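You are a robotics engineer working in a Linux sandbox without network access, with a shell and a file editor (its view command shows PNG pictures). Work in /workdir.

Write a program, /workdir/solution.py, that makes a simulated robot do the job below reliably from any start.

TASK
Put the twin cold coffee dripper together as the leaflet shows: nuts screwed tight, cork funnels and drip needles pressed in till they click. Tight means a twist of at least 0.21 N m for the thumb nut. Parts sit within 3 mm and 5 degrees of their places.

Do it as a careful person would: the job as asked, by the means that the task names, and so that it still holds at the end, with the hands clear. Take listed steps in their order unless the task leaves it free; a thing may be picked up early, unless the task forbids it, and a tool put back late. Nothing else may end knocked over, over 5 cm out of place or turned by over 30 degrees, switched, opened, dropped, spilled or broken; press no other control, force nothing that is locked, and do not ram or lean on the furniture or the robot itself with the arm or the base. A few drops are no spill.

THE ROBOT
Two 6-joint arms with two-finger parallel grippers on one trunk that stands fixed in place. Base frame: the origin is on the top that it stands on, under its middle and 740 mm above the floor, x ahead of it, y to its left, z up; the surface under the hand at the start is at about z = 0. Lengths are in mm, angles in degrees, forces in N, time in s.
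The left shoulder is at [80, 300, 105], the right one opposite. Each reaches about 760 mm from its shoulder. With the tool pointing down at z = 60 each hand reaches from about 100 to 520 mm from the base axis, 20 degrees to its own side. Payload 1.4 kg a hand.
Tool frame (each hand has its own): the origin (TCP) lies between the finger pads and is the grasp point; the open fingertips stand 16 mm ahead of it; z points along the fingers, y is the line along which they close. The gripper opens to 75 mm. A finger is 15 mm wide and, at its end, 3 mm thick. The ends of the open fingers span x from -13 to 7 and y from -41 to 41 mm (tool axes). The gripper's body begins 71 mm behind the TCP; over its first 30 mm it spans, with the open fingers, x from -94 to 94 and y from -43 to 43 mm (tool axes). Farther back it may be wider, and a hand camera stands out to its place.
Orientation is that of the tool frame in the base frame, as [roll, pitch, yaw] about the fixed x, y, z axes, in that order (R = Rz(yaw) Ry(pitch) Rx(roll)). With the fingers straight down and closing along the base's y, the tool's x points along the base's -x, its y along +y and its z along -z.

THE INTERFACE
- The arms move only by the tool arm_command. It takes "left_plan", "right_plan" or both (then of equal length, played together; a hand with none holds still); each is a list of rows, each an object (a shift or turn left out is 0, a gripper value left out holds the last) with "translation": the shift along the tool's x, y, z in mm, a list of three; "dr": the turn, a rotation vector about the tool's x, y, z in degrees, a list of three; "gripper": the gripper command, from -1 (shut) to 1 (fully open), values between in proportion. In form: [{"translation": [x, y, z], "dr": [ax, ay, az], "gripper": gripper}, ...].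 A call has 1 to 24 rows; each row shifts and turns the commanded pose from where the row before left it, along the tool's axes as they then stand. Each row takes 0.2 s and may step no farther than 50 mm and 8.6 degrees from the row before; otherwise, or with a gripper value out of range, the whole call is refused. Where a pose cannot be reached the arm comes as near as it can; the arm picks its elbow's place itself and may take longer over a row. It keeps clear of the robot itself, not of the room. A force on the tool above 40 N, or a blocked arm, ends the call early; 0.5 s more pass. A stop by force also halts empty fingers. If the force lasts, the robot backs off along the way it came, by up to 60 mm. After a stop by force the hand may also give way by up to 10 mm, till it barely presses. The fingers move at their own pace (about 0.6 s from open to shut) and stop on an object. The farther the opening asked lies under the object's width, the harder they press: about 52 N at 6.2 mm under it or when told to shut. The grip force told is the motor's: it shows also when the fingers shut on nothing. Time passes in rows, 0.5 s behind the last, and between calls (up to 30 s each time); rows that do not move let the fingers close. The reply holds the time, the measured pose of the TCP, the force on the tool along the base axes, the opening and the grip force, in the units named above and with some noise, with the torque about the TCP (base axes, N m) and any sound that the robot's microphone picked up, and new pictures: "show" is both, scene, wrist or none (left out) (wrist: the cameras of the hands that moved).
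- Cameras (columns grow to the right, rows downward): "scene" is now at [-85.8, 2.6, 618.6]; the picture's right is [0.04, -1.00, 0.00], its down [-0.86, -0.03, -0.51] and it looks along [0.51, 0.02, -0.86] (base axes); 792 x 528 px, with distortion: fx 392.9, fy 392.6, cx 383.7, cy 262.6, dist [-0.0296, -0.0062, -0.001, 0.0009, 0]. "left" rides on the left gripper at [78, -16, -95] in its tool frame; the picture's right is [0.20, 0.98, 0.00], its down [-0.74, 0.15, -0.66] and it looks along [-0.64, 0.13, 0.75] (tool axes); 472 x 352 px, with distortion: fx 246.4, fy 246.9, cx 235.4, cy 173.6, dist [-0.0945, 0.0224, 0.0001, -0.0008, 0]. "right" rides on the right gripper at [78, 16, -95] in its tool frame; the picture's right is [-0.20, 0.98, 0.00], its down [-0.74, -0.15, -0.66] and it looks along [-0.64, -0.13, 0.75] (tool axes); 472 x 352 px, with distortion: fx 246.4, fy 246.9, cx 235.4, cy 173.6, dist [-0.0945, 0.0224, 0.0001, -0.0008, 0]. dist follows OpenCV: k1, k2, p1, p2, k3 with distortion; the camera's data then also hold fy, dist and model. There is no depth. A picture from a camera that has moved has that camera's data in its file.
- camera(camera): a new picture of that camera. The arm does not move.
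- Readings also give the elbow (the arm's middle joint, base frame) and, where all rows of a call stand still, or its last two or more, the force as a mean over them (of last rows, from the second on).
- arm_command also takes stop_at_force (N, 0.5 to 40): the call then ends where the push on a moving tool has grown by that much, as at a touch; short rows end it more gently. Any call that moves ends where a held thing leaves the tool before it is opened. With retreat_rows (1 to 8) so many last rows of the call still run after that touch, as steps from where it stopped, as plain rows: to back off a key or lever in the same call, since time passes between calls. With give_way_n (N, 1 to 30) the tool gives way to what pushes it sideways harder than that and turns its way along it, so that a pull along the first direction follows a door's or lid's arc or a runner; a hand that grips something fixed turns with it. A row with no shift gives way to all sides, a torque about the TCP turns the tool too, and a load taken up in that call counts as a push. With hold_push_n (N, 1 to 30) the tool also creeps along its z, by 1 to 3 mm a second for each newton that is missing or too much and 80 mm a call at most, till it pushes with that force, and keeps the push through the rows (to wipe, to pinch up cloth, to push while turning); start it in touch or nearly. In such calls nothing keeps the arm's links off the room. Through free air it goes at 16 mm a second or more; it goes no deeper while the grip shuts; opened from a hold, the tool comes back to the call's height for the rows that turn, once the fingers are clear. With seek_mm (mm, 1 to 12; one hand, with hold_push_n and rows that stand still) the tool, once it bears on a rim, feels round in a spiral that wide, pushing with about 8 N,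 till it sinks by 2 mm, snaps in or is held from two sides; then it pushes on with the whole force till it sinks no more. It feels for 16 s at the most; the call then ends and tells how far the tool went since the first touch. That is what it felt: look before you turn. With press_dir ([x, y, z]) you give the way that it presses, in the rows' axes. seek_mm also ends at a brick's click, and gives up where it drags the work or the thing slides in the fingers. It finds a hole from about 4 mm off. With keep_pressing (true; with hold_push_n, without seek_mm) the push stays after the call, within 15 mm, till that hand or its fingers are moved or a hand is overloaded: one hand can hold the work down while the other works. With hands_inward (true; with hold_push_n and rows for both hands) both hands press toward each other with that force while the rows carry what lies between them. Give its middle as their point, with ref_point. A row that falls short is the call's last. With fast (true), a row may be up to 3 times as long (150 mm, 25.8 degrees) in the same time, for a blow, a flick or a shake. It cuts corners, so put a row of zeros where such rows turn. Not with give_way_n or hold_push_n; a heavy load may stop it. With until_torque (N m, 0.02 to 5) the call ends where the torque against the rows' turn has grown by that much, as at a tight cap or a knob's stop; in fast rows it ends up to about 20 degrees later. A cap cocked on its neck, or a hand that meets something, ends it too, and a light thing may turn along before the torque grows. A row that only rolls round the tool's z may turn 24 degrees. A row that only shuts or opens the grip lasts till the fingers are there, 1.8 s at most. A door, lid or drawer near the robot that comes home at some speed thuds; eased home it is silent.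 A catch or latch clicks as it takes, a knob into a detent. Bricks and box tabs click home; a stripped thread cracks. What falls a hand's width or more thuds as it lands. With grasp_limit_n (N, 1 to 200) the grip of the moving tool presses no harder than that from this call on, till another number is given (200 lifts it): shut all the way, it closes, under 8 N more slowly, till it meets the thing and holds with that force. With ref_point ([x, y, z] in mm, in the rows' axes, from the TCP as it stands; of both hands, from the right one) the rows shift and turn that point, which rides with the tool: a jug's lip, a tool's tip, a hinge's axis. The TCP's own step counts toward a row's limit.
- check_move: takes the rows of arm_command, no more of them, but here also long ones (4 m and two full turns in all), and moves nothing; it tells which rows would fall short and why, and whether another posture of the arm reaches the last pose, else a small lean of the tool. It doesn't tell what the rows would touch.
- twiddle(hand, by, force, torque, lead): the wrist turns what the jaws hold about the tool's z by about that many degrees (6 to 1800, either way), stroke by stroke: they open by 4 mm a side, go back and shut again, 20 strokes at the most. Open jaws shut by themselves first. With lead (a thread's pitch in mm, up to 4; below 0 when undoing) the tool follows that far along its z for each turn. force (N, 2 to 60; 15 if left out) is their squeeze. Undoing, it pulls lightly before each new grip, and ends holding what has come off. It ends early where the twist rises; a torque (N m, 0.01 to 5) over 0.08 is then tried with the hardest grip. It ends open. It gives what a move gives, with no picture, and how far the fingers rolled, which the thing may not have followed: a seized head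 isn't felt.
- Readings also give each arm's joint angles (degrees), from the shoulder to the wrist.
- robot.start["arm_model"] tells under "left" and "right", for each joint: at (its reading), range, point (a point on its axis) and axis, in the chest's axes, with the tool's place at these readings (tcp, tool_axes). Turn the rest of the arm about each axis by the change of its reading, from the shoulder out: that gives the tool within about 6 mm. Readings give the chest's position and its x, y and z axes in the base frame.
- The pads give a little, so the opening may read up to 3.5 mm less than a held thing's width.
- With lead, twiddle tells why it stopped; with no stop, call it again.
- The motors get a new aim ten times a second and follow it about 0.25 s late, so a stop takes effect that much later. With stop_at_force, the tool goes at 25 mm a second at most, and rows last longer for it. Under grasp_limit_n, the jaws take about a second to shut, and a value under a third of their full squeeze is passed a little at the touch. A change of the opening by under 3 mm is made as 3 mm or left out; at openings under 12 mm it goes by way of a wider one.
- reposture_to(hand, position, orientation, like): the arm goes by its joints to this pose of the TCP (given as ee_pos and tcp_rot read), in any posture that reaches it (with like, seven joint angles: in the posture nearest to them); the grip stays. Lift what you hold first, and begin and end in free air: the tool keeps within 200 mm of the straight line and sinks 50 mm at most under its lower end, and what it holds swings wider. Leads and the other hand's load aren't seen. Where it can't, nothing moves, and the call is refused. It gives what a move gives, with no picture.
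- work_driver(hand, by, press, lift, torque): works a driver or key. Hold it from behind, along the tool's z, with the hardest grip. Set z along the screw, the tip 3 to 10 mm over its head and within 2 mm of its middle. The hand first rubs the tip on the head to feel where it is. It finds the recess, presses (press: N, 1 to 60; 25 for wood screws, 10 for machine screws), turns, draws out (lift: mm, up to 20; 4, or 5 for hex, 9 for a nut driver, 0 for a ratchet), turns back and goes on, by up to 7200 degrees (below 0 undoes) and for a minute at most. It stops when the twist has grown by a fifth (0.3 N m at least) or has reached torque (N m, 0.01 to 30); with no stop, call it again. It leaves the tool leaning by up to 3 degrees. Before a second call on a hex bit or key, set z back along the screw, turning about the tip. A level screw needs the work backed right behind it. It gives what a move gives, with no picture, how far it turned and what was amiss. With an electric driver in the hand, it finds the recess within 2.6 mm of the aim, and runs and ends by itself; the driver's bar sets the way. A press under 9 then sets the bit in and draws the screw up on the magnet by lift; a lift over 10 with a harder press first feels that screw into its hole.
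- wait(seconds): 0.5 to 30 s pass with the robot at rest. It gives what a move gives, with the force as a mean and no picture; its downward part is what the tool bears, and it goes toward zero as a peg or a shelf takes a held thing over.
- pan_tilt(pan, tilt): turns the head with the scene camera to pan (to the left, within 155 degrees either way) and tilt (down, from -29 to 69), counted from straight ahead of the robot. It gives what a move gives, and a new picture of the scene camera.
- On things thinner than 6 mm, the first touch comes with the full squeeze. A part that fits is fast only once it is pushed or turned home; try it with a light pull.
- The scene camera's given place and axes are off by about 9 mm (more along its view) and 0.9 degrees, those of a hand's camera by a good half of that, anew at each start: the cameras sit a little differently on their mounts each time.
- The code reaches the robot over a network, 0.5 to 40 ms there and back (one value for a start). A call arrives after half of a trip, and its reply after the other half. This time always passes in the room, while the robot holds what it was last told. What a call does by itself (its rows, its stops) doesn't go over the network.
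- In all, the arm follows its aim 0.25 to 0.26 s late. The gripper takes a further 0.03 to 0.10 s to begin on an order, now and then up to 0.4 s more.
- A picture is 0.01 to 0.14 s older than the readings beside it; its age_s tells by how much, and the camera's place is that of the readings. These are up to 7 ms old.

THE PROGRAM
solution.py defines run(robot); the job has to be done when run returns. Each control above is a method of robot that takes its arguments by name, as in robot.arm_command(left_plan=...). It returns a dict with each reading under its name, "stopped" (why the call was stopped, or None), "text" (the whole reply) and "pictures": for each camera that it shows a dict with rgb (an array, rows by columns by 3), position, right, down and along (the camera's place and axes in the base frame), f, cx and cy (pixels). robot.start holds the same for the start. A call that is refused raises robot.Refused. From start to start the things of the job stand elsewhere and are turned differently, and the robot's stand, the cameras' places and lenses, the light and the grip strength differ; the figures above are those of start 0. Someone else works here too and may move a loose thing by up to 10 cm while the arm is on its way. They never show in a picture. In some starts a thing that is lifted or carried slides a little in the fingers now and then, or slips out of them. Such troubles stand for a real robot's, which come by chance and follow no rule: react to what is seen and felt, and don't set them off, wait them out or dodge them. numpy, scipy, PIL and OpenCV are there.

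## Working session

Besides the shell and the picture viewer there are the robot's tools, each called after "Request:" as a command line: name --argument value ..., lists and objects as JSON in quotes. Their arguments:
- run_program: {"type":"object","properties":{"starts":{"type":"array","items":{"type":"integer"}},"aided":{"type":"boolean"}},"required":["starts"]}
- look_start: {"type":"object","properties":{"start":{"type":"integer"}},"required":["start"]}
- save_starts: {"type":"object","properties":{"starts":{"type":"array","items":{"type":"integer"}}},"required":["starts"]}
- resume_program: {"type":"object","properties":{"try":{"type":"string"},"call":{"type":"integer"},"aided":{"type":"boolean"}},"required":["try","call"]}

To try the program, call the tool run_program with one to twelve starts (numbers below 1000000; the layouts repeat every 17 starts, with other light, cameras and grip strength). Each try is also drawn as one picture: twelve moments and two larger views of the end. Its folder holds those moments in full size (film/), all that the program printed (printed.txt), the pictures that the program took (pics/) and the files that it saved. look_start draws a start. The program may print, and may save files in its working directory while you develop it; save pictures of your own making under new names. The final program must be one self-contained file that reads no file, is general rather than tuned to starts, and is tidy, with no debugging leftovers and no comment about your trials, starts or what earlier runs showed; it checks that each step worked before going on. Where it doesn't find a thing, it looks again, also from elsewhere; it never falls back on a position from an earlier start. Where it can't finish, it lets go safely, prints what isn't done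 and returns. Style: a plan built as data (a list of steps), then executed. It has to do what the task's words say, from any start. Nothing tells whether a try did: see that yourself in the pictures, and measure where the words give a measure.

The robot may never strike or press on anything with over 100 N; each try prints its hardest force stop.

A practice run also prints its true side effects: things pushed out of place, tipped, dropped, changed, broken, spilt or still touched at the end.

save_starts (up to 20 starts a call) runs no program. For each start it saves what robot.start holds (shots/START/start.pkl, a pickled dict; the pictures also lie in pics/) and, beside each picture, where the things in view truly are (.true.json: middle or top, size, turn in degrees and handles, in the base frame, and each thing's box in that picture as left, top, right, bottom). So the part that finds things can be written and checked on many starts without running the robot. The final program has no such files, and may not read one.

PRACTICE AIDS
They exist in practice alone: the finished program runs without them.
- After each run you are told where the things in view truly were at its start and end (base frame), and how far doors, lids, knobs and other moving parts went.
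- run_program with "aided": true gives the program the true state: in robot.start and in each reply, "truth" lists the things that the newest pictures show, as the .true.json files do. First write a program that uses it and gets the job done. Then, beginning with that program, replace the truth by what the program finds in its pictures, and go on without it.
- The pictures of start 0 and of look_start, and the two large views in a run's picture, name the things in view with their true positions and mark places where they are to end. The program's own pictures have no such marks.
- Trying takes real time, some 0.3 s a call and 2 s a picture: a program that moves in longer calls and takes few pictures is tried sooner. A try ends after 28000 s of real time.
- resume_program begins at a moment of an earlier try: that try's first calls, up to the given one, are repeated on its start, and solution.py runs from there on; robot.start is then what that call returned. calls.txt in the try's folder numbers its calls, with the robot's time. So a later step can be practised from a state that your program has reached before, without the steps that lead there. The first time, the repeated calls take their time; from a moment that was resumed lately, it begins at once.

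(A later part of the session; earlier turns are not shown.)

```bash
cd /workdir; cat src/g_grasping.py src/h_plan.py src/i_workplace.py
```

```text
# ---------------------------------------------------------------------------
# Choosing the arm, and the way it holds a part
# ---------------------------------------------------------------------------
ANY_TURN = tuple(range(-180, 180, 10))
HALF_TURN = (0, 180)


@dataclass(frozen=True)
class Hold:
    """How the fingers take a kind of part."""
    height: float  # of the pads on the part
    depth: float  # of that place beyond the TCP
    width: float
    opening: float  # before and after the grip
    lift: float  # how far the part comes straight up from where it lay
    leans: tuple  # of the fingers, the best first
    turns: tuple = ANY_TURN  # about the upright, that leave the part the same
    heading: float = 0.0
    cant: float = 0.0  # by how much the part may hang askew above its place

    @property
    def pads(self):
        return np.array([-1.5, 0.0, self.depth])

    def grasp(self, lean):
        """The tool's pose in the part's frame."""
        return tool_pose((0, 0, self.height), self.heading, lean) @ shift(*-self.pads)


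HOLDS = {
    "flask": Hold(60, 4, 53.5, 75, 30, (15, 22, 8, 30, 38, 45, 52)),
    "cork": Hold(12, 10, 54.5, 75, 25, (10, 4, 16, 22, 28, 34, 39)),
    "leg": Hold(102, 4, 15.5, 40, 22, (30, 24, 36, 18, 42, 48), HALF_TURN),
    "shelf": Hold(5, 10, 57.5, 75, 25, (25, 30, 20, 15, 10, 35), HALF_TURN, heading=90, cant=8),
    "nut": Hold(11, 10, 26.5, 46, 25, (22, 16, 28, 10, 34, 39)),
    "cup": Hold(56, 4, 53.5, 75, 30, (28, 22, 35, 16, 42, 50)),
    "filter": Hold(54, 9, 11, 34, 25, (35, 28, 42, 22, 50, 56)),
    "tank": Hold(62, 4, 55.5, 75, 25, (35, 42, 28, 50, 56)),
    "needle": Hold(81, 9, 11, 34, 30, (50, 46, 54, 58, 62, 66)),
    "lid": Hold(13, 10, 54.5, 75, 25, (42, 39, 45, 36)),
}
STAGING_LEANS = (10, 0, 20, -10, 30, -20, 38, -30, 46, 54)  # for moving a part to a handier place first


def raised(pose, height):
    return shift(z=height) @ pose


@dataclass(frozen=True)
class Berth:
    """A pose at which a part is taken or left, and what surrounds it there."""
    kind: str
    pose: np.ndarray
    lift: float  # how far the way up from there is straight
    obstacles: list
    clutter: Clutter
    close: list = ()  # things that the fingers are meant to come close to
    mates: list = None  # things that the part may touch as it is put there; None where it is only taken
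    force: float = 0.0  # with which it is pressed home

    def way_up(self, arm, grasps):
        """Postures that lead up from here: straight up by the lift, then back along the fingers to a height for travelling."""
        hold = HOLDS[self.kind]
        heights = np.linspace(0, self.lift, int(self.lift / 9) + 2)
        straight = [arm.eased(raised(self.pose @ grasps, height), hold.cant * (height > 0), hold.pads) for height in heights]
        end = np.full(grasps.shape[:-2] + (6,), np.nan)
        for extra in (0, 10, -10, 20, -20, 30):
            high = arm.leaning_out(straight[-1], extra, hold.pads)
            back = np.maximum(TRAVEL_ROOM[LOAD_HEIGHT] + hold.height - high[..., 2, 3], 25) / np.maximum(-high[..., 2, 2], 0.5)
            high[..., :3, 3] -= back[..., None] * high[..., :3, 2]
            joints = arm.joints_for(high)
            end = np.where((np.isnan(end[..., 0]) & (joint_margin(joints) > 3))[..., None], joints, end)
        postures = arm.joints_for(np.array(straight))
        return np.stack([*postures, *np.linspace(postures[-1], end, SLANT_STEPS + 1)[1:]], -2)

    def merits(self, arm, grasps):
        """How good each of some grasps, which differ by a turn about the upright, is; far below zero where it will not do."""
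        ways = self.way_up(arm, grasps)
        pressing = ways[:, 0] + self.force * arm.give(ways[:, 0], HOLDS[self.kind].pads)
        margin = np.minimum(joint_margin(ways).min(1), joint_margin(pressing))
        merits, usable = np.full(len(ways), -999.0), margin > 2
        if usable.any():
            cargo = None if self.mates is None else apply(inv(grasps[0]), SHAPES[self.kind].surface)
            samples = ways[usable][:, [0, -SLANT_STEPS - 1, -4, -1]]
            clearance = Clearance(arm, self.obstacles, self.clutter, HOLDS[self.kind].opening, cargo, self.close, self.mates or ())
            things, body, room, height, _ = clearance(samples).min(1).T
            gap = np.minimum(things, height + CLOSE_BONUS)
            awkward = np.abs(samples[:, 0, 4:]) @ [0.04, 0.03] + sum(25 * (travel(samples[:, 0], bad) < 70) for bad in arm.shunned)
            merits[usable] = (np.minimum(margin[usable], 8) + np.minimum(gap, 14) + np.minimum(body - 8, 0) + 0.3 * np.minimum(room, 25)
                              + 0.3 * np.minimum(room, 0) - awkward - 500 * ((gap < 4) | (body < -7) | (room < -50)))
        return merits

    def best(self, arm, grasp):
        """The best way for an arm to turn a grasp about the upright: its merit, and the turned grasp."""
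        grasps = turn(Z, np.array(HOLDS[self.kind].turns, float)) @ grasp
        merits = self.merits(arm, grasps)
        return merits.max(), grasps[merits.argmax()]


@dataclass(frozen=True)
class Carry:
    """One way to take a part so that it can be brought to another berth."""
    merit: float
    source: Berth
    arm: Arm
    grasp: np.ndarray


SLANT_STEPS = 5
FULL_MERIT, NO_MERIT = 29.5, -100.0  # of a berth that leaves nothing to be desired, and of one that will not do


def best_carry(sources, target, arms, leans=None):
    """The best way to bring one of the parts to the target, preferring the first arm; None where there is none."""
    hold = HOLDS[target.kind]
    leans = leans or hold.leans
    options = sorted((0.25 * abs(lean - leans[0]) + 3 * rank, rank, lean) for rank in range(len(arms)) for lean in leans)
    best = Carry(NO_MERIT, None, None, None)
    for cost, rank, lean in options:
        if 2 * FULL_MERIT - cost < best.merit + 2:
            break
        place_merit, _ = target.best(arms[rank], hold.grasp(lean))
        for source in sources if place_merit + FULL_MERIT - cost > best.merit + 2 else ():
            pick_merit, grasp = source.best(arms[rank], hold.grasp(lean))
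            if pick_merit + place_merit - cost > best.merit:
                best = Carry(pick_merit + place_merit - cost, source, arms[rank], grasp)
    return best if best.arm else None


# ---------------------------------------------------------------------------
# The plan
# ---------------------------------------------------------------------------
@dataclass(frozen=True)
class Seat:
    """Where a kind of part goes, with heights counted from the table or, for the way in, from the seat."""
    places: tuple  # distances to the left of the base's middle
    height: float
    rims: tuple  # where the part meets the rims that it has to pass
    holder: str  # the part that it moves with
    play: float  # by how much it may stand off there
    beside: tuple = ()  # kinds of parts that the fingers come close to
    shove: float = 3.0  # N that may help it past a rim
    stop: float = 0.0  # where the fingers let go, or begin to press
    force: float = 0.0  # about what it takes to make it click


STATIONS, POSTS = (STATION, -STATION), (POST, -POST)
STUD_HEIGHT = 130.0  # of the middle of a leg's stud over its foot
SEATS = {
    "flask": Seat(STATIONS, 19, (5,), "base", 0.8, shove=4),
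    "cork": Seat(STATIONS, 83.5, (7.5,), "flask", 0.3, ("flask",), stop=6, force=22),
    "leg": Seat(POSTS, 8, (16,), "shelf", 0.6, shove=13),
    "shelf": Seat((0.0,), 126, (26,), "base", 2.0, ("leg",), shove=4),
    "nut": Seat(POSTS, 136, (16,), "leg", 0.2, ("shelf", "leg"), stop=6),
    "cup": Seat(STATIONS, 118, (18,), "shelf", 0.6, ("nut", "shelf")),
    "filter": Seat(STATIONS, 140, (46,), "cup", 0.6, ("shelf", "cup")),
    "tank": Seat(STATIONS, 179, (24, 7), "cup", 0.8, ("shelf", "filter", "cup")),
    "needle": Seat(STATIONS, 212, (62, 16), "tank", 0.3, ("cup", "tank"), shove=0, force=18),
    "lid": Seat(STATIONS, 267, (34, 7.5), "tank", 0.4, ("needle", "tank"), stop=5),
}


@dataclass(frozen=True)
class Step:
    action: str  # a method of Job
    kind: str
    place: float

    def __str__(self):
        side = "left " if self.place > 0 else "right " if self.place < 0 else ""
        return f"{self.action} the {side}{self.kind}"


def build_plan():
    """The steps in the order of the leaflet."""
    plan = []
    for kind, seat in SEATS.items():
        for place in seat.places:
            plan.append(Step("fit", kind, place))
            if kind == "nut":
                plan.append(Step("tighten", kind, place))
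    return plan


class Sighting:
    """The dripper as a hand's camera sees it, with each part standing off its holder as the picture tells."""

    ARM_SPREAD = np.array([2.5, 2.5, 2, 0.35, 0.35, 0.35])

    def __init__(self, world, view, step):
        self.world, self.key = world, (step.kind, step.place)
        self.frame = shift(*world.seat(*self.key)[:3, 3])
        self.copies = {thing: copy(thing) for thing in world.things}
        self.parts = {key: thing for key, thing in world.fitted.items() if key[1] * step.place >= 0}
        self.fixtures = [thing for thing in world.things if thing.kind in ("base", "leg rack", "needle rack")]
        self.keys = list({*self.parts, self.key})
        plays = [SEATS[key[0]].play * (1 if key in self.parts else 0.3) for key in self.keys]
        shown, scene = [self.copies[thing] for thing in self.fixtures + list(self.parts.values())], list(self.copies.values())
        start, _ = align(view, shown, scene, self.frame, self.ARM_SPREAD, (4,), search=True)
        spread = np.r_[self.ARM_SPREAD, np.outer(plays, [1, 1, 0.15]).ravel()]
        pairs = [(view.suited_to(thing.kind), thing) for thing in shown]
        values, errors = adjust(pairs, scene, self.assign, spread, (5, 4, 3, 2, 1.5), np.r_[start, np.zeros(3 * len(plays))])
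        self.credit = overall_agreement(view, shown, scene)
        DEV("locate", values[:6], self.credit, {key: offset[:2] for key, offset in self.offsets.items() if norm(offset) > 0.4})
        DEV("view", "seat", view, shown, scene)

    def assign(self, values):
        self.common = self.frame @ nudge(values[:6]) @ inv(self.frame)
        self.offsets = dict(zip(self.keys, values[6:].reshape(-1, 3)))
        for thing in self.fixtures:
            self.copies[thing].pose = self.common @ thing.pose
        for key, thing in self.parts.items():
            motion = self.motion(*key)
            if thing.kind == "leg":  # its foot stays in the slot
                stud = thing.foot + STUD_HEIGHT * UP
                motion = nudge(np.r_[0, 0, 0, np.degrees(np.cross(UP, apply(motion, stud) - stud) / STUD_HEIGHT)], thing.foot)
            self.copies[thing].pose = self.common @ motion @ thing.pose

    def motion(self, kind, place):
        """How a part stands off from where it belongs on the base."""
        key = kind, place * (kind != "shelf")
        if key not in self.offsets:
            return np.eye(4)
        seat, (x, y, yaw) = self.world.seat(*key), self.offsets[key]
        return self.motion(SEATS[kind].holder, place) @ seat @ standing(x, y, 0, yaw) @ inv(seat)

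    def seat(self):
        return self.common @ self.motion(*self.key) @ self.world.seat(*self.key)


# ---------------------------------------------------------------------------
# Getting about, and looking around
# ---------------------------------------------------------------------------
class Workplace:
    """The robot at its table. One arm works at a time; the other is parked behind its shoulder."""

    def __init__(self, robot):
        self.robot, self.world = robot, World()
        self.arms = [Arm(robot, name) for name in SIDES]
        self.head = Head(robot, self.arms)

    @property
    def arm(self):
        return self.arms[0]

    def use(self, arm):
        if arm is not self.arm:
            self.park()
            self.arms.reverse()

    def park(self):
        self.go(PARKED[self.arm.side], rest=0)

    def clearance(self, arm, opening=FULL_OPENING):
        cargo = apply(arm.grip, arm.load.shape.surface) if arm.load else None
        obstacles = [thing for thing in self.world.things if thing is not arm.load]
        return Clearance(arm, obstacles, self.world.clutter, arm.opening if arm.load else max(opening, arm.opening), cargo)

    def go(self, posture, opening=None, **options):
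        """Take the arm to a posture by a free way, halting briefly at each corner."""
        route = find_route(self.arm.aim, posture, self.clearance(self.arm, opening or 0))
        DEV("route", len(route), posture)
        self.arm.bias = np.zeros(6)
        return self.arm.follow(np.repeat(route, 2, 0)[:-1], opening, **options)

    def go_and_look(self, posture, opening=None):
        return self.arm.view(self.go(posture, opening, rest=2, show="wrist"))

    def viewpoint(self, arm, target, distance, unlike=()):
        """The best posture from which a hand's camera sees a place, and its merit; unlike some postures, if they are given."""
        grids = np.meshgrid(np.arange(0, 360, 20.0), [35.0, 50.0, 65.0, 80.0], np.arange(0, 360, 30.0))
        azimuth, elevation, roll = (grid.ravel() for grid in grids)
        clearance = self.clearance(arm)
        for further in (0, 50, 100):
            cameras = shift(*target) @ turn(Z, azimuth) @ turn(Y, 90 + elevation) @ shift(z=-distance - further) @ turn(Z, roll) @ turn(X, -15)
            joints = arm.joints_for(cameras @ inv(arm.mount))
            merits = 0.5 * elevation - 0.03 * travel(joints, arm.aim) - 0.2 * further
            if len(unlike):
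                merits += 0.6 * np.min([np.minimum(norm((joints - other)[:, 3:], axis=1), 70) for other in unlike], 0)
            usable = np.flatnonzero(joint_margin(joints) > 4)
            for k in usable[np.argsort(-merits[usable])]:
                hidden = any(thing.hides(target[None], cameras[k, :3, 3])[0] for thing in self.world.things + ROBOT_BODY
                             if thing.distance(target) > 0)
                if not hidden and (clearance(joints[k]) > TRAVEL_ROOM + 15).all():
                    return merits[k], joints[k]
        return NO_MERIT, None

    def look_at(self, target, distance, unlike=()):
        """A picture of a place from the hand that is better placed for it; None where neither can get one."""
        options = [(*self.viewpoint(arm, target, distance, unlike), arm) for arm in self.arms]
        merit, posture, arm = max(options, key=lambda option: option[0])
        if posture is not None:
            self.use(arm)
            return self.go_and_look(posture, FULL_OPENING)

    def survey(self):
        """Find out where things are, and where the hands and cameras truly are."""
        world = self.world
        for arm in self.arms:
            mounted = arm.find_camera_mount(self.robot.start)
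            arm.resync()
            arm.follow([np.r_[arm.aim[0], TRAVEL_POSTURE[1:]], np.r_[90 * arm.side, TRAVEL_POSTURE[1:]], PARKED[arm.side]], FULL_OPENING)
            if not mounted:
                arm.find_camera_mount(self.robot.camera(camera=arm.name))
        pan, tilt = self.robot.start["head pan, tilt"]
        views = [self.head.look(pan + aside, tilt) for aside in (0, -35, 35)]
        overview = next((view for view in views if world.find_fixtures(view)), None)
        if overview is None:
            raise Trouble("the base, the shelf and the racks are not all to be seen")
        world.find_missing(overview)
        fit_together([overview], world.things, [self.head], (3, 2, 1.5))
        for view in views:
            if view is not overview:
                view.pose = self.head.camera(view.reading)
                locate_camera(view, world.things, world.base.foot, [2, 2, 2, 0.3, 0.3, 0.3])
                world.find_missing(view)
        world.overviews = views
        world.map_clutter()
        DEV("view", "overview", overview, world.things, world.things)
        close_ups = []
        for arm in sorted(self.arms, key=lambda arm: arm.side * world.base.foot[1]):
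            self.use(arm)
            close_ups += self.calibration_views()
        fit_together([overview] + close_ups, world.things, [self.head, *self.arms], (4, 3, 2, 2, 1.5, 1.5))
        for view in views:
            if view is not overview:
                locate_camera(view, world.things, world.base.foot, [2, 2, 2, 0.3, 0.3, 0.3])
        for view in close_ups:
            DEV("view", "calibration", view, world.things, world.things)
            world.find_missing(view)
        self.search(LOOSE_KINDS, views + close_ups)
        world.map_clutter()
        DEV("world", self)

    def calibration_views(self):
        """Calibrate the arm at work on three views of the base from different sides."""
        arm, things, target = self.arm, self.world.things, self.world.base.foot + 20 * UP
        views, tried = [], []
        for distance in (340, 300, 260, 320, 280, 340):
            _, posture = self.viewpoint(arm, target, distance, tried)
            if posture is None:
                continue
            tried.append(posture)
            view = self.go_and_look(posture)
            locate_camera(view, things, target, [9, 9, 6, 1.5, 1.5, 1.5] if views else [26, 26, 14, 4, 4, 4])
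            DEV("calibration", arm.name, overall_agreement(view, things, things))
            if overall_agreement(view, things, things) > 0.3:
                views.append(view)
                calibrate(arm, views)
            if len(views) == 3:
                return views
        raise Trouble(f"the {arm.name} hand's camera does not make out the base")

    def search(self, kinds, views=()):
        """Look around with the hands' cameras for the missing things of some kinds."""
        views, tried = list(views), []
        for _ in range(16):
            missing = [kind for kind in self.world.missing() if kind in kinds]
            if not missing:
                return
            tried.append(self.world.next_look(missing, views, tried) * [1, 1, 0] + 15 * UP)
            DEV("search", missing, tried[-1])
            view = self.look_at(tried[-1], 230, [view.reading for view in views[-2:] if view.carrier in self.arms])
            if view:
                self.world.find_missing(view)
                DEV("view", "search", view, self.world.things, self.world.things)
                views.append(view)
```

```bash
cd /workdir; cat src/j_job.py src/z_main.py
```

```text
# ---------------------------------------------------------------------------
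# Handling the parts
# ---------------------------------------------------------------------------
HOVER = 10.0  # height over a rim from which the hand looks before it goes in
PRELOAD = 12.0  # N with which a press begins
THREAD_TURNS, THREAD_PITCH = 6.0, 1.0
TIGHT_TWIST = 0.30  # N m; safely over what is asked, and under that at which the fingers slip
LEAST_TWIST = 0.24


def spiral(count, spacing):
    """Level offsets that cover ever more ground around the middle."""
    return [spacing * np.sqrt(k) * np.array([np.cos(2.4 * k), np.sin(2.4 * k), 0]) for k in range(count)]


class Job(Workplace):
    """The steps of the plan."""

    def __init__(self, robot):
        super().__init__(robot)
        self.way_out = []  # postures that lead back up from where the hand has gone down
        self.turned = {}  # degrees by which each nut has been screwed down

    # -- places ---------------------------------------------------------------

    def seat_pose(self, step):
        return self.world.seat(step.kind, step.place)

    def beside(self, step):
        return [thing for (kind, place), thing in self.world.fitted.items() if kind in SEATS[step.kind].beside and place * step.place >= 0]

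    def seat_berth(self, step):
        seat, world = SEATS[step.kind], self.world
        assembly = [world.base, *world.fitted.values()]
        obstacles = [thing for thing in world.things if thing.kind != step.kind or thing in assembly]
        return Berth(step.kind, raised(self.seat_pose(step), seat.stop), seat.rims[0] + HOVER - seat.stop, obstacles, world.clutter,
                     self.beside(step), assembly, seat.force)

    def sources(self, kind):
        world = self.world
        return [Berth(kind, thing.pose, HOLDS[kind].lift, world.things, world.clutter, [thing])
                for thing in world.of_kind(kind) if thing not in world.fitted.values()]

    def free_spots(self, kind):
        """Berths on the bare table, the roomiest first."""
        world = self.world
        obstacles = [thing for thing in world.things if thing is not self.arm.load]
        places = np.array([(x, y, 0) for x in range(140, 500, 20) for y in range(-600, 601, 20)], float)
        room = np.min([thing.distance(places + 10 * UP) for thing in obstacles + ROBOT_BODY + [world.clutter]], 0)
        room[~world.near_base(places, 380)] = 0
        while room.max() > 50:
            place = places[room.argmax()]
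            room[norm(places - place, axis=1) < 50] = 0
            yield Berth(kind, shift(*place) @ turn(Z, yaw_of(world.base.pose)), HOLDS[kind].lift, obstacles, world.clutter, mates=[])

    # -- going down to a berth and back up --------------------------------------

    def descend(self, way):
        """From the top of a way up to where it becomes straight, and a picture from there."""
        self.way_out = way
        return self.arm.view(self.arm.follow(way[:-SLANT_STEPS - 2:-1], rest=2, show="wrist"))

    def leave(self):
        """Back up to the height for travelling, and a picture from there."""
        arm, way = self.arm, self.way_out
        self.way_out = []
        nearest = norm(arm.tool(way)[:, :3, 3] - arm.tool()[:3, 3], axis=1).argmin()
        return arm.view(arm.follow(way[min(nearest + 1, len(way) - 1):] + arm.bias, rest=2, show="wrist"))

    def steer(self, poses, **options):
        """Move the load through nearby poses."""
        return self.arm.glide(self.holding(np.array(poses)), **options)

    def holding(self, poses):
        arm = self.arm
        return arm.eased(poses @ inv(arm.grip), HOLDS[arm.load.kind].cant, arm.grip[:3, 3])

    def height_over(self, goal):
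        return self.arm.load.foot[2] - goal[2, 3]

    # -- taking -----------------------------------------------------------------

    def fetch(self, target):
        """Take up a part in such a way that it can be brought to the target."""
        for attempt in range(8):
            if not self.sources(target.kind):
                self.search([target.kind])
            sources = self.sources(target.kind)
            if not sources:
                raise Trouble(f"no {target.kind} is to be found")
            carry = best_carry(sources, target, self.arms)
            if carry is None or carry.merit < 10:
                carry = self.stage(sources, target, carry)
            if carry and self.take(carry, look_around=attempt < 3):
                return
            self.search(LOOSE_KINDS if attempt < 3 else [target.kind])
        raise Trouble(f"the {target.kind} is not where it seemed to be")

    def stage(self, sources, target, direct):
        """Move an awkwardly placed part to a free spot, unless the direct way, which is then returned, is no worse."""
        for spot in self.free_spots(target.kind) if target.kind in LOOSE_KINDS else ():
            onward = best_carry([replace(spot, mates=None)], target, self.arms)
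            carry = onward and onward.merit > 35 and best_carry(sources, spot, self.arms, STAGING_LEANS)
            if carry and not (direct and direct.merit > carry.merit - 15):
                DEV("stage", spot.pose[:3, 3], carry.merit)
                if self.take(carry, look_around=True):
                    self.set_down(spot)
                return None
            if carry:
                break
        if direct is None:
            raise Trouble(f"neither hand can get at the {target.kind}")
        return direct

    def take(self, carry, look_around):
        """Take up a part; tells whether things were as expected, and it did."""
        self.use(carry.arm)
        arm, world, thing = self.arm, self.world, carry.source.close[0]
        hold = HOLDS[thing.kind]
        DEV("take", thing.kind, thing.foot, arm.name, carry.merit, 180 - tilt_of(carry.grasp), heading_of(thing.pose @ carry.grasp))
        views = [self.go_and_look(carry.source.way_up(arm, carry.grasp)[-1], hold.opening)]
        near = [other for other in world.things if other.kind in LOOSE_KINDS and other not in world.fitted.values()
                and other is not thing and look_around and norm(other.foot - thing.foot) < 200]
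        as_known = world.review(views[0], [thing] + near)
        DEV("view", "approach", views[0], [thing] + near, world.things)
        if as_known:
            views.append(self.descend(replace(carry.source, pose=thing.pose).way_up(arm, carry.grasp)))
            as_known = world.review(views[1], [thing])
            if not as_known:
                DEV("view", "look", views[1], [thing], world.things)
                views.append(self.leave())
        if not as_known:
            world.find_missing(views[-1])
            return False
        pose = pinpoint(views, thing, world.things)
        DEV("view", "look", views[1], [Thing(thing.kind, pose)], [other for other in world.things if other is not thing])
        DEV("truth", arm, Thing(thing.kind, pose))
        self.way_out = replace(carry.source, pose=pose).way_up(arm, carry.grasp)
        tool = pose @ carry.grasp
        arm.glide(arm.eased(np.array([raised(tool, height) for height in np.linspace(hold.lift, 1, 4)[1:]]), hold.cant, hold.pads))
        arm.settle(tool)
        arm.follow([arm.aim], opening=0, rest=4)
        if abs(arm.opening - hold.width) > 4:
            arm.shunned.append(arm.joints)
            raise Trouble(f"the fingers did not close on the {thing.kind}")
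        slip = difference(inv(arm.tool()) @ pose, inv(carry.grasp), hold.pads)
        arm.load, arm.grip = thing, nudge(slip * [1, 0, 1, 0, 1, 0], hold.pads) @ inv(carry.grasp)
        DEV("gripped", arm.opening, slip)
        if thing.kind == "shelf" and not world.of_kind("shelf rest"):
            world.things.append(Thing("shelf rest", thing.pose @ shift(z=-FIXTURES["shelf"][0])))
        self.check_load(self.leave())
        return True

    def check_load(self, view):
        """Make sure that the part is still between the fingers, and see whether it has slid."""
        arm, thing = self.arm, self.arm.load
        hold, view = HOLDS[thing.kind], view.suited_to(thing.kind)
        if abs(arm.opening - hold.width) > 5:
            raise Trouble(f"the {thing.kind} has left the fingers")
        frame, others = arm.tool() @ shift(*hold.pads), [other for other in self.world.things if other is not thing]
        steady, slid = copy(thing), copy(thing)
        a = align(view, [steady], others, frame, [0.7, 0.5, 0.7, 0.5, 1, 0.5], (2, 1.5, 1.5))
        b = align(view, [slid], others, frame, [3, 0.5, 3, 0.5, 5, 0.5], search=True)
        DEV("inhand", a[0], view.bears_out(steady, others), b[0], view.bears_out(slid, others))
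        DEV("truth", arm, thing)
        if view.bears_out(slid, others) > 1.15 * view.bears_out(steady, others) + 0.03:
            DEV("SLID", slid.foot - thing.foot)
            thing.pose, arm.grip = slid.pose, inv(arm.tool()) @ slid.pose
        DEV("view", "inhand", view, [thing], others)

    # -- putting ----------------------------------------------------------------

    def bring(self, berth):
        """Carry the load to just above a berth. Returns its turn there, and a picture."""
        arm = self.arm
        merit, grasp = berth.best(arm, inv(arm.grip))
        DEV("bring", merit, heading_of(berth.pose @ grasp))
        if merit < NO_MERIT:
            raise Trouble(f"the {berth.kind} cannot be brought there as it is held")
        spin = grasp @ arm.grip
        self.check_load(self.go_and_look(berth.way_up(arm, grasp)[-1]))
        view = self.descend(berth.way_up(arm, spin @ inv(arm.grip)))
        self.check_load(view)
        return spin, view

    def set_down(self, spot):
        spin, _ = self.bring(spot)
        goal = spot.pose @ spin
        self.lower(goal, -2, 3, 0)
        self.let_go(standing(*self.arm.load.foot[:2], 0, yaw_of(goal)))
        self.leave()

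    def let_go(self, pose):
        arm = self.arm
        thing, arm.load = arm.load, None
        thing.pose = pose
        arm.follow([arm.joints], rest=0)
        arm.follow([arm.aim], opening=HOLDS[thing.kind].opening, rest=3)

    def poise(self, pose, tolerance=0.9):
        """Bring the load to rest at a pose, always coming from above so that the joints' friction acts alike."""
        arm = self.arm
        for _ in range(5):
            self.steer([raised(pose, height) for height in (5.5, 5.5, 2.5, 0)])
            error = arm.load.foot - pose[:3, 3]
            good = norm(error[:2]) < tolerance and abs(error[2]) < 3.5
            DEV("poise", error)
            arm.learn_bias(self.holding(pose), 0.3 if good else 0.7)
            if good:
                return

    def lower(self, goal, end, enough, shove):
        """Lower the load to a height over a pose, with a push if it sticks; tells whether it came down far enough."""
        arm, start = self.arm, self.height_over(goal)
        if start > end + 2:
            self.steer([raised(goal, height) for height in np.linspace(start, end, int((start - end) / 4) + 2)[1:]])
        joints = arm.joints_for(self.holding(raised(goal, end + 2)))
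        for force in np.arange(shove, 2, -4)[::-1]:
            if self.height_over(goal) > enough:
                DEV("shove", force, self.height_over(goal))
                arm.follow([joints + arm.bias + force * arm.give(joints, arm.grip[:3, 3])], rest=0)
        DEV("lower", difference(arm.load.pose, goal, arm.load.foot), end, enough)
        return self.height_over(goal) < enough

    def pass_rim(self, goal, rim, end, shove):
        """Try to bring the load past a rim and on down to a height; tells whether it went in."""
        self.poise(raised(goal, rim + 5))
        if rim - end > 6:
            if not self.lower(goal, rim - 6, rim - 3.5, shove):
                return False
            goal = shift(*(self.arm.load.foot - goal[:3, 3]) * [0.5, 0.5, 0]) @ goal
        return self.lower(goal, end - 2, end + 3, shove)

    def rise(self, goal, height):
        """Bring the load back up to a height over a pose, and take a picture from there."""
        heights = np.linspace(self.height_over(goal), height, int(abs(height - self.height_over(goal)) / 8) + 2)
        return self.arm.view(self.steer([raised(goal, height) for height in heights], rest=1, show="wrist"))

    def press(self):
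        """Press the load straight down, ever harder, till it clicks."""
        arm = self.arm
        start, pads = arm.joints, HOLDS[arm.load.kind].pads
        give = arm.give(start, pads)
        arm.clicked = False
        arm.follow([start + PRELOAD * give], rest=0)
        way, spin = (give @ arm.jacobian(start, pads)).reshape(2, 3) @ link_poses(arm.aim, arm.side)[-1][:3, :3]
        for force in (19, 19, 19, 22, 22, 26, 26, 30):
            if arm.clicked:
                break
            arm.command([{"dr": (0.7 * spin).tolist()}] * 3, hold_push_n=force, press_dir=(way / norm(way)).tolist())
            DEV("press", force, arm.load.foot, tilt_of(arm.load.pose))
        arm.resync(arm.joints_for(blend(arm.tool(start), arm.tool(), 0.5)))
        if not arm.clicked:
            raise Trouble(f"the {arm.load.kind} did not click")

    def fit(self, step):
        """Put a part in its place."""
        seat = SEATS[step.kind]
        if not self.arm.load:
            self.fetch(self.seat_berth(step))
        arm, thing = self.arm, self.arm.load
        spin, view = self.bring(self.seat_berth(step))
        for rim, end in zip(seat.rims, [rim + HOVER for rim in seat.rims[1:]] + [seat.stop]):
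            for offset in spiral(7, 1.1):
                goal = shift(*offset) @ Sighting(self.world, view, step).seat() @ spin
                DEV("goal", offset, difference(goal, self.seat_pose(step) @ spin, goal[:3, 3]))
                if self.pass_rim(goal, rim, end, seat.shove):
                    break
                view = self.rise(goal, rim + HOVER)
                self.check_load(view)
            else:
                raise Trouble(f"the {step.kind} does not go in")
            if end > seat.stop:
                view = arm.view()
                self.check_load(view)
        if seat.force:
            self.press()
        self.let_go(self.seat_pose(step) @ spin)
        self.world.fitted[step.kind, step.place] = thing
        self.verify(self.leave(), step, seat.stop if step.kind == "nut" else 0)

    def verify(self, view, step, height=0.0):
        """Make sure by a picture that a part sits in its place."""
        world = self.world
        thing = world.fitted.pop((step.kind, step.place))
        sighting = Sighting(world, view, step)
        seat = raised(sighting.seat(), height)
        trial = Thing(thing.kind, seat @ inv(self.seat_pose(step)) @ thing.pose)
        others = [seen for other, seen in sighting.copies.items() if other is not thing]
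        view = view.suited_to(thing.kind)
        found = align(view, [trial], others, seat, [1.5, 1.5, 3, 2, 2, 0], search=True)
        DEV("VERIFY", str(step), found[0], found[1], view.bears_out(trial, others))
        DEV("view", "verify", view, [trial], others)
        DEV("truth", self.arm, thing)
        world.fitted[step.kind, step.place] = thing

    # -- screwing ---------------------------------------------------------------

    def best_stroke(self, berth):
        """The arm and the grasp for the longest clockwise stroke about a nut, and its length."""
        turns, options = np.arange(350, -1, -10.0), []
        for rank, arm in enumerate(self.arms):
            for lean in HOLDS["nut"].leans[:4]:
                grasps = turn(Z, turns) @ HOLDS["nut"].grasp(lean)
                merits = berth.merits(arm, grasps)
                for steps in range(4, 15):
                    worst = np.min([np.roll(merits, -k) for k in range(steps + 1)], 0)
                    options.append((4 * steps + worst.max() - 6 * rank - 0.3 * abs(lean - 22), arm, grasps[worst.argmax()], 10.0 * steps))
        merit, arm, grasp, stroke = max(options, key=lambda option: option[0])
        if merit < NO_MERIT:
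            raise Trouble("neither hand can turn the nut")
        DEV("stroke", arm.name, merit, 180 - tilt_of(grasp), heading_of(grasp), stroke)
        return arm, grasp, stroke

    def tighten(self, step):
        """Screw a nut down stroke by stroke, till the wrist feels that it is tight."""
        world, hold = self.world, HOLDS["nut"]
        nut = world.fitted[step.kind, step.place]
        berth = Berth("nut", raised(self.seat_pose(step), 3), 18, world.things, world.clutter, [nut] + self.beside(step))
        arm, grasp, stroke = self.best_stroke(berth)
        self.use(arm)
        way = berth.way_up(arm, grasp)
        self.go(way[-1], hold.opening)
        nut.pose = raised(self.seat_pose(step), self.nut_height(nut))
        seat = Sighting(world, self.descend(way), step).seat()
        arm.glide([raised(seat, self.nut_height(nut) + height) @ grasp for height in (10, 5, 1)])
        arm.settle(raised(seat, self.nut_height(nut)) @ grasp)

        def swing(start, end, pace, opening, pause):
            """Set the fingers, wait so many rows for them, and turn the hand about the nut."""
            angles = np.linspace(start, end, int(np.ceil(abs(end - start) / pace)) + 1)[1:]
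            aims = arm.joints_for(raised(seat, self.nut_height(nut) - 0.5) @ turn(Z, -angles) @ grasp) + arm.bias
            arm.send([arm.aim] * pause + [*aims, aims[-1]], {0: opening}, fast=True)

        frictions, twist, angle = [0.08], 0.0, 0.0
        while twist < TIGHT_TWIST:
            if self.turned.get(nut, 0) > 360 * (THREAD_TURNS + 3):
                raise Trouble("the nut does not get tight")
            if angle > stroke - 8:
                swing(angle, 0, 23, hold.opening - 6, 2)
                angle = 0.0
            early = self.turned.get(nut, 0) < 360 * (THREAD_TURNS - 1.5)
            by = min(stroke - angle, 12 if twist > 0.06 else stroke if early else 46)
            swing(angle, angle + by, 17, 0, 0 if angle else 3)
            angle, self.turned[nut] = angle + by, self.turned.get(nut, 0) + by
            if abs(arm.opening - hold.width) > 4:
                raise Trouble("the fingers lost the nut")
            before, twist = twist, abs(arm.aim[5] - arm.joints[5]) * JOINT_STIFFNESS[5] / 1000 - np.median(frictions)
            DEV("twist", self.turned[nut], twist, arm.aim - arm.joints, arm.reply[f"{arm.name}_moment"])
            if early:
                frictions.append(twist + np.median(frictions))
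            if LEAST_TWIST < twist < before + 0.01:
                break
        nut.pose = self.seat_pose(step)
        self.way_out = replace(berth, pose=seat).way_up(arm, turn(Z, -angle) @ grasp)
        arm.follow([arm.aim], opening=hold.opening, rest=3)
        self.verify(self.leave(), step)

    def nut_height(self, nut):
        return THREAD_PITCH * max(0.0, THREAD_TURNS - self.turned.get(nut, 0) / 360)

    # -- when things go wrong -----------------------------------------------------

    def recover(self):
        """Relax the arm and bring it up into free air, with whatever it still holds."""
        arm = self.arm
        arm.resync()
        if arm.load and abs(arm.opening - HOLDS[arm.load.kind].width) > 5:
            self.world.lose(arm.load)
            arm.load = None
        if not arm.load:
            arm.follow([arm.aim], opening=min(FULL_OPENING, max(arm.opening + 16, 34)), rest=3)
        if len(self.way_out):
            self.leave()

    def attempt(self, step, tries=5):
        for remaining in reversed(range(tries)):
            try:
                DEV("step", self, step)
                return getattr(self, step.action)(step)
            except Trouble as trouble:
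                DEV("TROUBLE", str(step), trouble)
                self.recover()
                if not remaining:
                    raise

    def withdraw(self):
        """Put down what is still in the hand, and get the hands clear."""
        if self.arm.load:
            arm = self.arm
            spot = next((spot for spot in self.free_spots(arm.load.kind) if spot.best(arm, inv(arm.grip))[0] > NO_MERIT), None)
            if spot:
                self.set_down(spot)
        self.park()


def run(robot):
    job, plan = Job(robot), build_plan()
    try:
        job.survey()
        while plan:
            job.attempt(plan[0])
            plan.pop(0)
    except Trouble as trouble:
        print(f"Stopped, because {trouble}. Not done: {', '.join(map(str, plan))}.")
    if job.world.clutter:
        job.withdraw()
```

```bash
cd /workdir; cat dev/harness.py dev/build.py dev/x2.py dev/sum.py dev/rel.py dev/lib.py
```

```text
import pickle,time,sys,os,traceback
np.set_printoptions(precision=2,suppress=True,linewidth=250)
NAMES={'coffee flask':'flask','cork funnel':'cork','dripper leg':'leg','dripper shelf':'shelf','thumb nut':'nut','grounds cup':'cup','mesh filter':'filter','water tank':'tank','drip needle':'needle','tank lid':'lid'}
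class Log:
    def __init__(s,r,n=0): s.r=r; s.start=r.start; s.Refused=r.Refused; s.f=open('log.txt','w'); s.n=n; s.k=0; s.t0=time.time(); s.truth=[]; s.clock=0
    def __getattr__(s,n):
        def f(**k):
            t=time.time()
            try: o=getattr(s.r,n)(**k)
            except s.r.Refused as e: s.say('  REFUSED',n,e);raise
            s.n+=1;s.clock=o.get('clock',s.clock)
            if o.get('pictures'): s.truth=o.get('truth',[])
            h='left' if 'left_plan' in k or k.get('hand')=='left' or k.get('camera')=='left' else 'right'
            extra={a:b for a,b in o.items() if not a.startswith(('left_','right_','chest','head','text','truth','pictures','clock','left joints','right joints')) and b is not None}
            s.say(f"  #{s.n} {n} {h} t={o.get('clock')} real={time.time()-t:.1f} rows={len(k.get(h+'_plan',[]))} F={o.get(h+'_contact_force')} w={o.get(h+'_grip_width')} {extra or ''}")
            return o
        return f
    def say(s,*a): print(*[round(x,2) if isinstance(x,float) else x for x in a],file=s.f,flush=True)
def draw(view,things,others=None,S=2,col=(0,255,0),img=None):
    if img is None: img=cv2.resize(view.rgb,None,fx=S,fy=S,interpolation=cv2.INTER_CUBIC)
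    for t in things:
        P,_=view.visible_edges(t,things if others is None else others,5)
        for u in view.project(P): cv2.circle(img,tuple(np.round(((u+.5)*S-.5)*8).astype(int)),7,col,-1,cv2.LINE_AA,3)
    return img
class Pk(pickle.Pickler):
    def persistent_id(s,o):
        if o is LOG: return ('log',)
        if isinstance(o,type) and globals().get(o.__name__) is o and o.__module__==Thing.__module__: return ('cls',o.__name__)
        if isinstance(o,Shape):
            for k,v in SHAPES.items():
                if v is o: return ('shape',k)
        if isinstance(o,View): return ('none',)
class Upk(pickle.Unpickler):
    def persistent_load(s,p): return LOG if p[0]=='log' else globals()[p[1]] if p[0]=='cls' else SHAPES[p[1]] if p[0]=='shape' else None
def DEV(tag,*a):
    if tag=='view':
        name,view,things,others=a;LOG.k+=1;f=f'v{LOG.k:03d}_{name}.jpg';cv2.imwrite(f,np.ascontiguousarray(draw(view,things,others)[...,::-1]),[1,88]);LOG.say('   pic',f)
    elif tag=='truth':
        arm,th=a;c=[t for t in LOG.truth if NAMES.get(t['name'])==th.kind];mid=apply(th.pose,[0,0,th.shape.height/2])
        if c:
            t=min(c,key=lambda t:norm(np.array(t['centre'])-mid));LOG.say('   truth',th.kind,t['centre'],t['foot_top_z'],'tilt',t['tilt'],'yaw',t['yaw'],'| believed-true',mid[:2]-t['centre'][:2],round(th.foot[2]-t['foot_top_z'][0],1),'tilt',round(tilt_of(th.pose),1))
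    elif tag=='world':
        for t in a[0].world.things: LOG.say('   thing',t.kind,t.foot,round(yaw_of(t.pose),1))
        for x in a[0].arms: LOG.say('   errors',x.name,x.errors)
    elif tag=='step':
        job,step=a;f=f'state_{LOG.n}.pkl';c=job.world.clutter;c.field=c.field.astype(np.float16);Pk(open(f,'wb')).dump((job,step));c.field=c.field.astype(float)
        LOG.say('STEP',str(step),f,'sim',LOG.clock,'real',round(time.time()-LOG.t0))
    else: LOG.say(tag,*a)
_run=run
def run(robot):
    global LOG
    conf=eval(open('/workdir/dev/conf.txt').read());LOG=Log(robot)
    try:
        if conf.get('resume'):
            LOG.n=int(conf['resume'].split('_')[-1][:-4]);job,step=Upk(open('/workdir/runs/'+conf['resume'],'rb')).load();job.world.clutter.field=job.world.clutter.field.astype(float)
            plan=build_plan();plan=plan[plan.index(step):][:conf.get('steps',99)]
            if conf.get('exp'): exec(open('/workdir/dev/'+conf['exp']).read(),dict(globals(),job=job,step=step))
            else:
                for st in plan: job.attempt(st)
                job.withdraw()
        else:
            if conf.get('steps'):
                full=build_plan();globals()['build_plan']=lambda:full[:conf['steps']]
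            _run(LOG)
    except Exception: LOG.say('CRASH',traceback.format_exc());print('CRASH',traceback.format_exc()[-300:])
    LOG.say('END sim',LOG.clock,'real',round(time.time()-LOG.t0),'cpu',round(time.process_time()))
import glob,sys
out=''.join(open(f).read() for f in sorted(glob.glob('/workdir/src/[a-z]_*.py')))
if 'final' in sys.argv: out=''.join(l for l in out.splitlines(True) if 'DEV(' not in l)
else: out+='\n\n'+open('/workdir/dev/harness.py').read()
open('/workdir/solution.py','w').write(out);compile(out,'solution.py','exec');print(len(out.split('\n')),'lines')
arm=job.arm;seat=SEATS['cork'];spin,view=job.bring(job.seat_berth(step));goal=Sighting(job.world,view,step).seat()@spin
job.pass_rim(goal,7.5,6,3);thing=arm.load;grasp=inv(arm.grip)
job.let_go(job.seat_pose(step)@spin)
tip=np.array([4.5,0,16.5]);lean=180-tilt_of(grasp)
T=lambda h: goal@tool_pose((0,0,16+h),heading_of(grasp),lean)@shift(*-tip)
arm.glide([T(0),T(10),T(16)],rest=1,show='wrist');DEV('view','rel',arm.view(arm.reply),[Thing('cork',raised(goal,6.5))],[])
arm.follow([arm.aim],opening=26,rest=3);arm.settle(T(12));arm.glide([T(8),T(5)])
W=lambda: apply(arm.tool(),tip)-goal[:3,3]
LOG.say('X',W())
start=arm.joints;give=arm.give(start,tip);arm.clicked=False
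for F in (6,12):
    arm.follow([start+F*give],rest=0);LOG.say('X',F,W(),arm.clicked)
way, spin = (give @ arm.jacobian(start, tip)).reshape(2, 3) @ link_poses(arm.aim, arm.side)[-1][:3, :3]
for force in (19, 19, 19, 22, 22, 26, 26, 30):
    if arm.clicked: break
    arm.command([{"dr": (0.7 * spin).tolist()}] * 3, hold_push_n=force, press_dir=(way / norm(way)).tolist());LOG.say('X',force,W(),arm.clicked)
arm.resync(start);arm.glide([T(20),T(35)],rest=1,show='wrist');DEV('view','rel',arm.view(arm.reply),[Thing('cork',raised(goal,0))],[])
import sys,glob,re
for f in sorted(glob.glob(f'/workdir/runs/{sys.argv[1]}*/log.txt'),key=lambda f:int(re.search(r'start(\d+)',f)[1])):
    L=open(f).read().splitlines();print('==',f.split('/')[-2],L[-1]);step='survey';cnt={}
    for l in L:
        if l.startswith('STEP'): step=' '.join(l.split()[1:-4]).replace('the ','')
        elif l.startswith(('TROUBLE','lost','stage ','CRASH','  REFUSED','NOTE')): print('   ',step,'|',l[:170])
        elif l.startswith('goal'): cnt[step]=cnt.get(step,0)+1
        elif l.startswith('  #') and 'heard' in l and 'snap' not in l: print('   ',step,'|',l[:150])
    many={k.rsplit(' ',1)[0]:v for k,v in cnt.items() if v>(2 if any(x in k for x in('tank','needle','lid')) else 1)}
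    if many: print('    pecks',many)
import sys,glob,re,numpy as np
np.set_printoptions(precision=1,suppress=True,linewidth=200,floatmode='fixed',sign=' ')
Y0=[-30,70,70,270,-80,270,-230,170,70,270,20,-30,70,270,270,170,270]
arr=lambda s:np.array([float(x) for x in re.findall(r'-?\d+\.?\d*(?:e-?\d+)?',s)])
rows=[]
for f in sorted(sum([glob.glob(f'/workdir/runs/{p}*/log.txt') for p in sys.argv[1].split(',')],[])):
    n=int(re.search(r'start(\d+)',f)[1]);y0=Y0[n%17];T=open(f).read()
    m=re.search(r'thing base (\[.*?\])',T)
    if not m: continue
    off=arr(m[1])[:2]-[370,y0];seen=set()
    for blk in T.split('STEP ')[1:]:
        name=blk.split(' state')[0]
        if name in seen or not name.startswith('fit') or 'goal' not in blk: continue
        seen.add(name);kind=name.split()[-1];pre=blk[:blk.index('\ngoal')].splitlines();tr=[i for i,l in enumerate(pre) if 'truth' in l]
        if not tr: continue
        l=pre[tr[-1]];b=arr(l.split('believed-true')[1])[:3];tilt=arr(l.split('tilt')[1])[0]
        if len(pre)>tr[-1]+1 and pre[tr[-1]+1].startswith('SLID'): b=b+arr(pre[tr[-1]+1])
        g=arr(blk[blk.index('\ngoal'):].splitlines()[1])[3:6]
        if abs(b).max()>30: continue
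        hd=arr([x for x in pre if x.startswith('bring')][-1])[1];c,s=np.cos(np.radians(hd)),np.sin(np.radians(hd));R=np.array([[c,s],[-s,c]])
        rows.append((kind,n,R@(b[:2]-off),b[2],R@g[:2],g[2],R@(off+g[:2]-b[:2]),g[2]-b[2],tilt,blk.count('\ngoal')))
print('kind start | load err (along,across,z) | locate | relative err | tilt pecks')
for k in 'flask cork leg shelf nut cup filter tank needle lid'.split():
    R=[r for r in rows if r[0]==k]
    if not R: continue
    if len(sys.argv)>2:
        for r in R: print(f'  {k:7s}{r[1]:3d}',np.r_[r[2],r[3]],np.r_[r[4],r[5]],np.r_[r[6],r[7]],r[8],r[9])
    A=np.array([np.r_[r[2],r[3],r[4],r[5],r[6],r[7]] for r in R]);print(f'{k:7s}n={len(R):2d} mean',A.mean(0),'sd',A.std(0))
import glob,pickle,sys,time,json,os
def DEV(*a): pass
for _f in sorted(glob.glob('/workdir/src/[a-y]_*.py')): exec(compile(open(_f).read(),_f,'exec'))
np.set_printoptions(precision=2,suppress=True,linewidth=200)
NAMES={'coffee flask':'flask','cork funnel':'cork','dripper leg':'leg','dripper shelf':'shelf','thumb nut':'nut','grounds cup':'cup','mesh filter':'filter','water tank':'tank','drip needle':'needle','tank lid':'lid'}
class Fake:
    def __init__(s,start): s.start=start
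def draw(view,things,others=None,S=2,col=(0,255,0),img=None):
    if img is None: img=cv2.resize(view.rgb,None,fx=S,fy=S,interpolation=cv2.INTER_CUBIC)
    for t in things:
        P,_=view.visible_edges(t,things if others is None else others)
        for u in view.project(P): cv2.circle(img,tuple(np.round(((u+.5)*S-.5)*8).astype(int)),7,col,-1,cv2.LINE_AA,3)
    return img
def save(f,img): cv2.imwrite(f,np.ascontiguousarray(img[...,::-1]))
def grid(ims,cols):
    h=max(i.shape[0] for i in ims);w=max(i.shape[1] for i in ims);M=np.zeros((h*((len(ims)+cols-1)//cols),w*cols,3),np.uint8)
    for k,i in enumerate(ims): M[k//cols*h:k//cols*h+i.shape[0],k%cols*w:k%cols*w+i.shape[1]]=i
    return M
```

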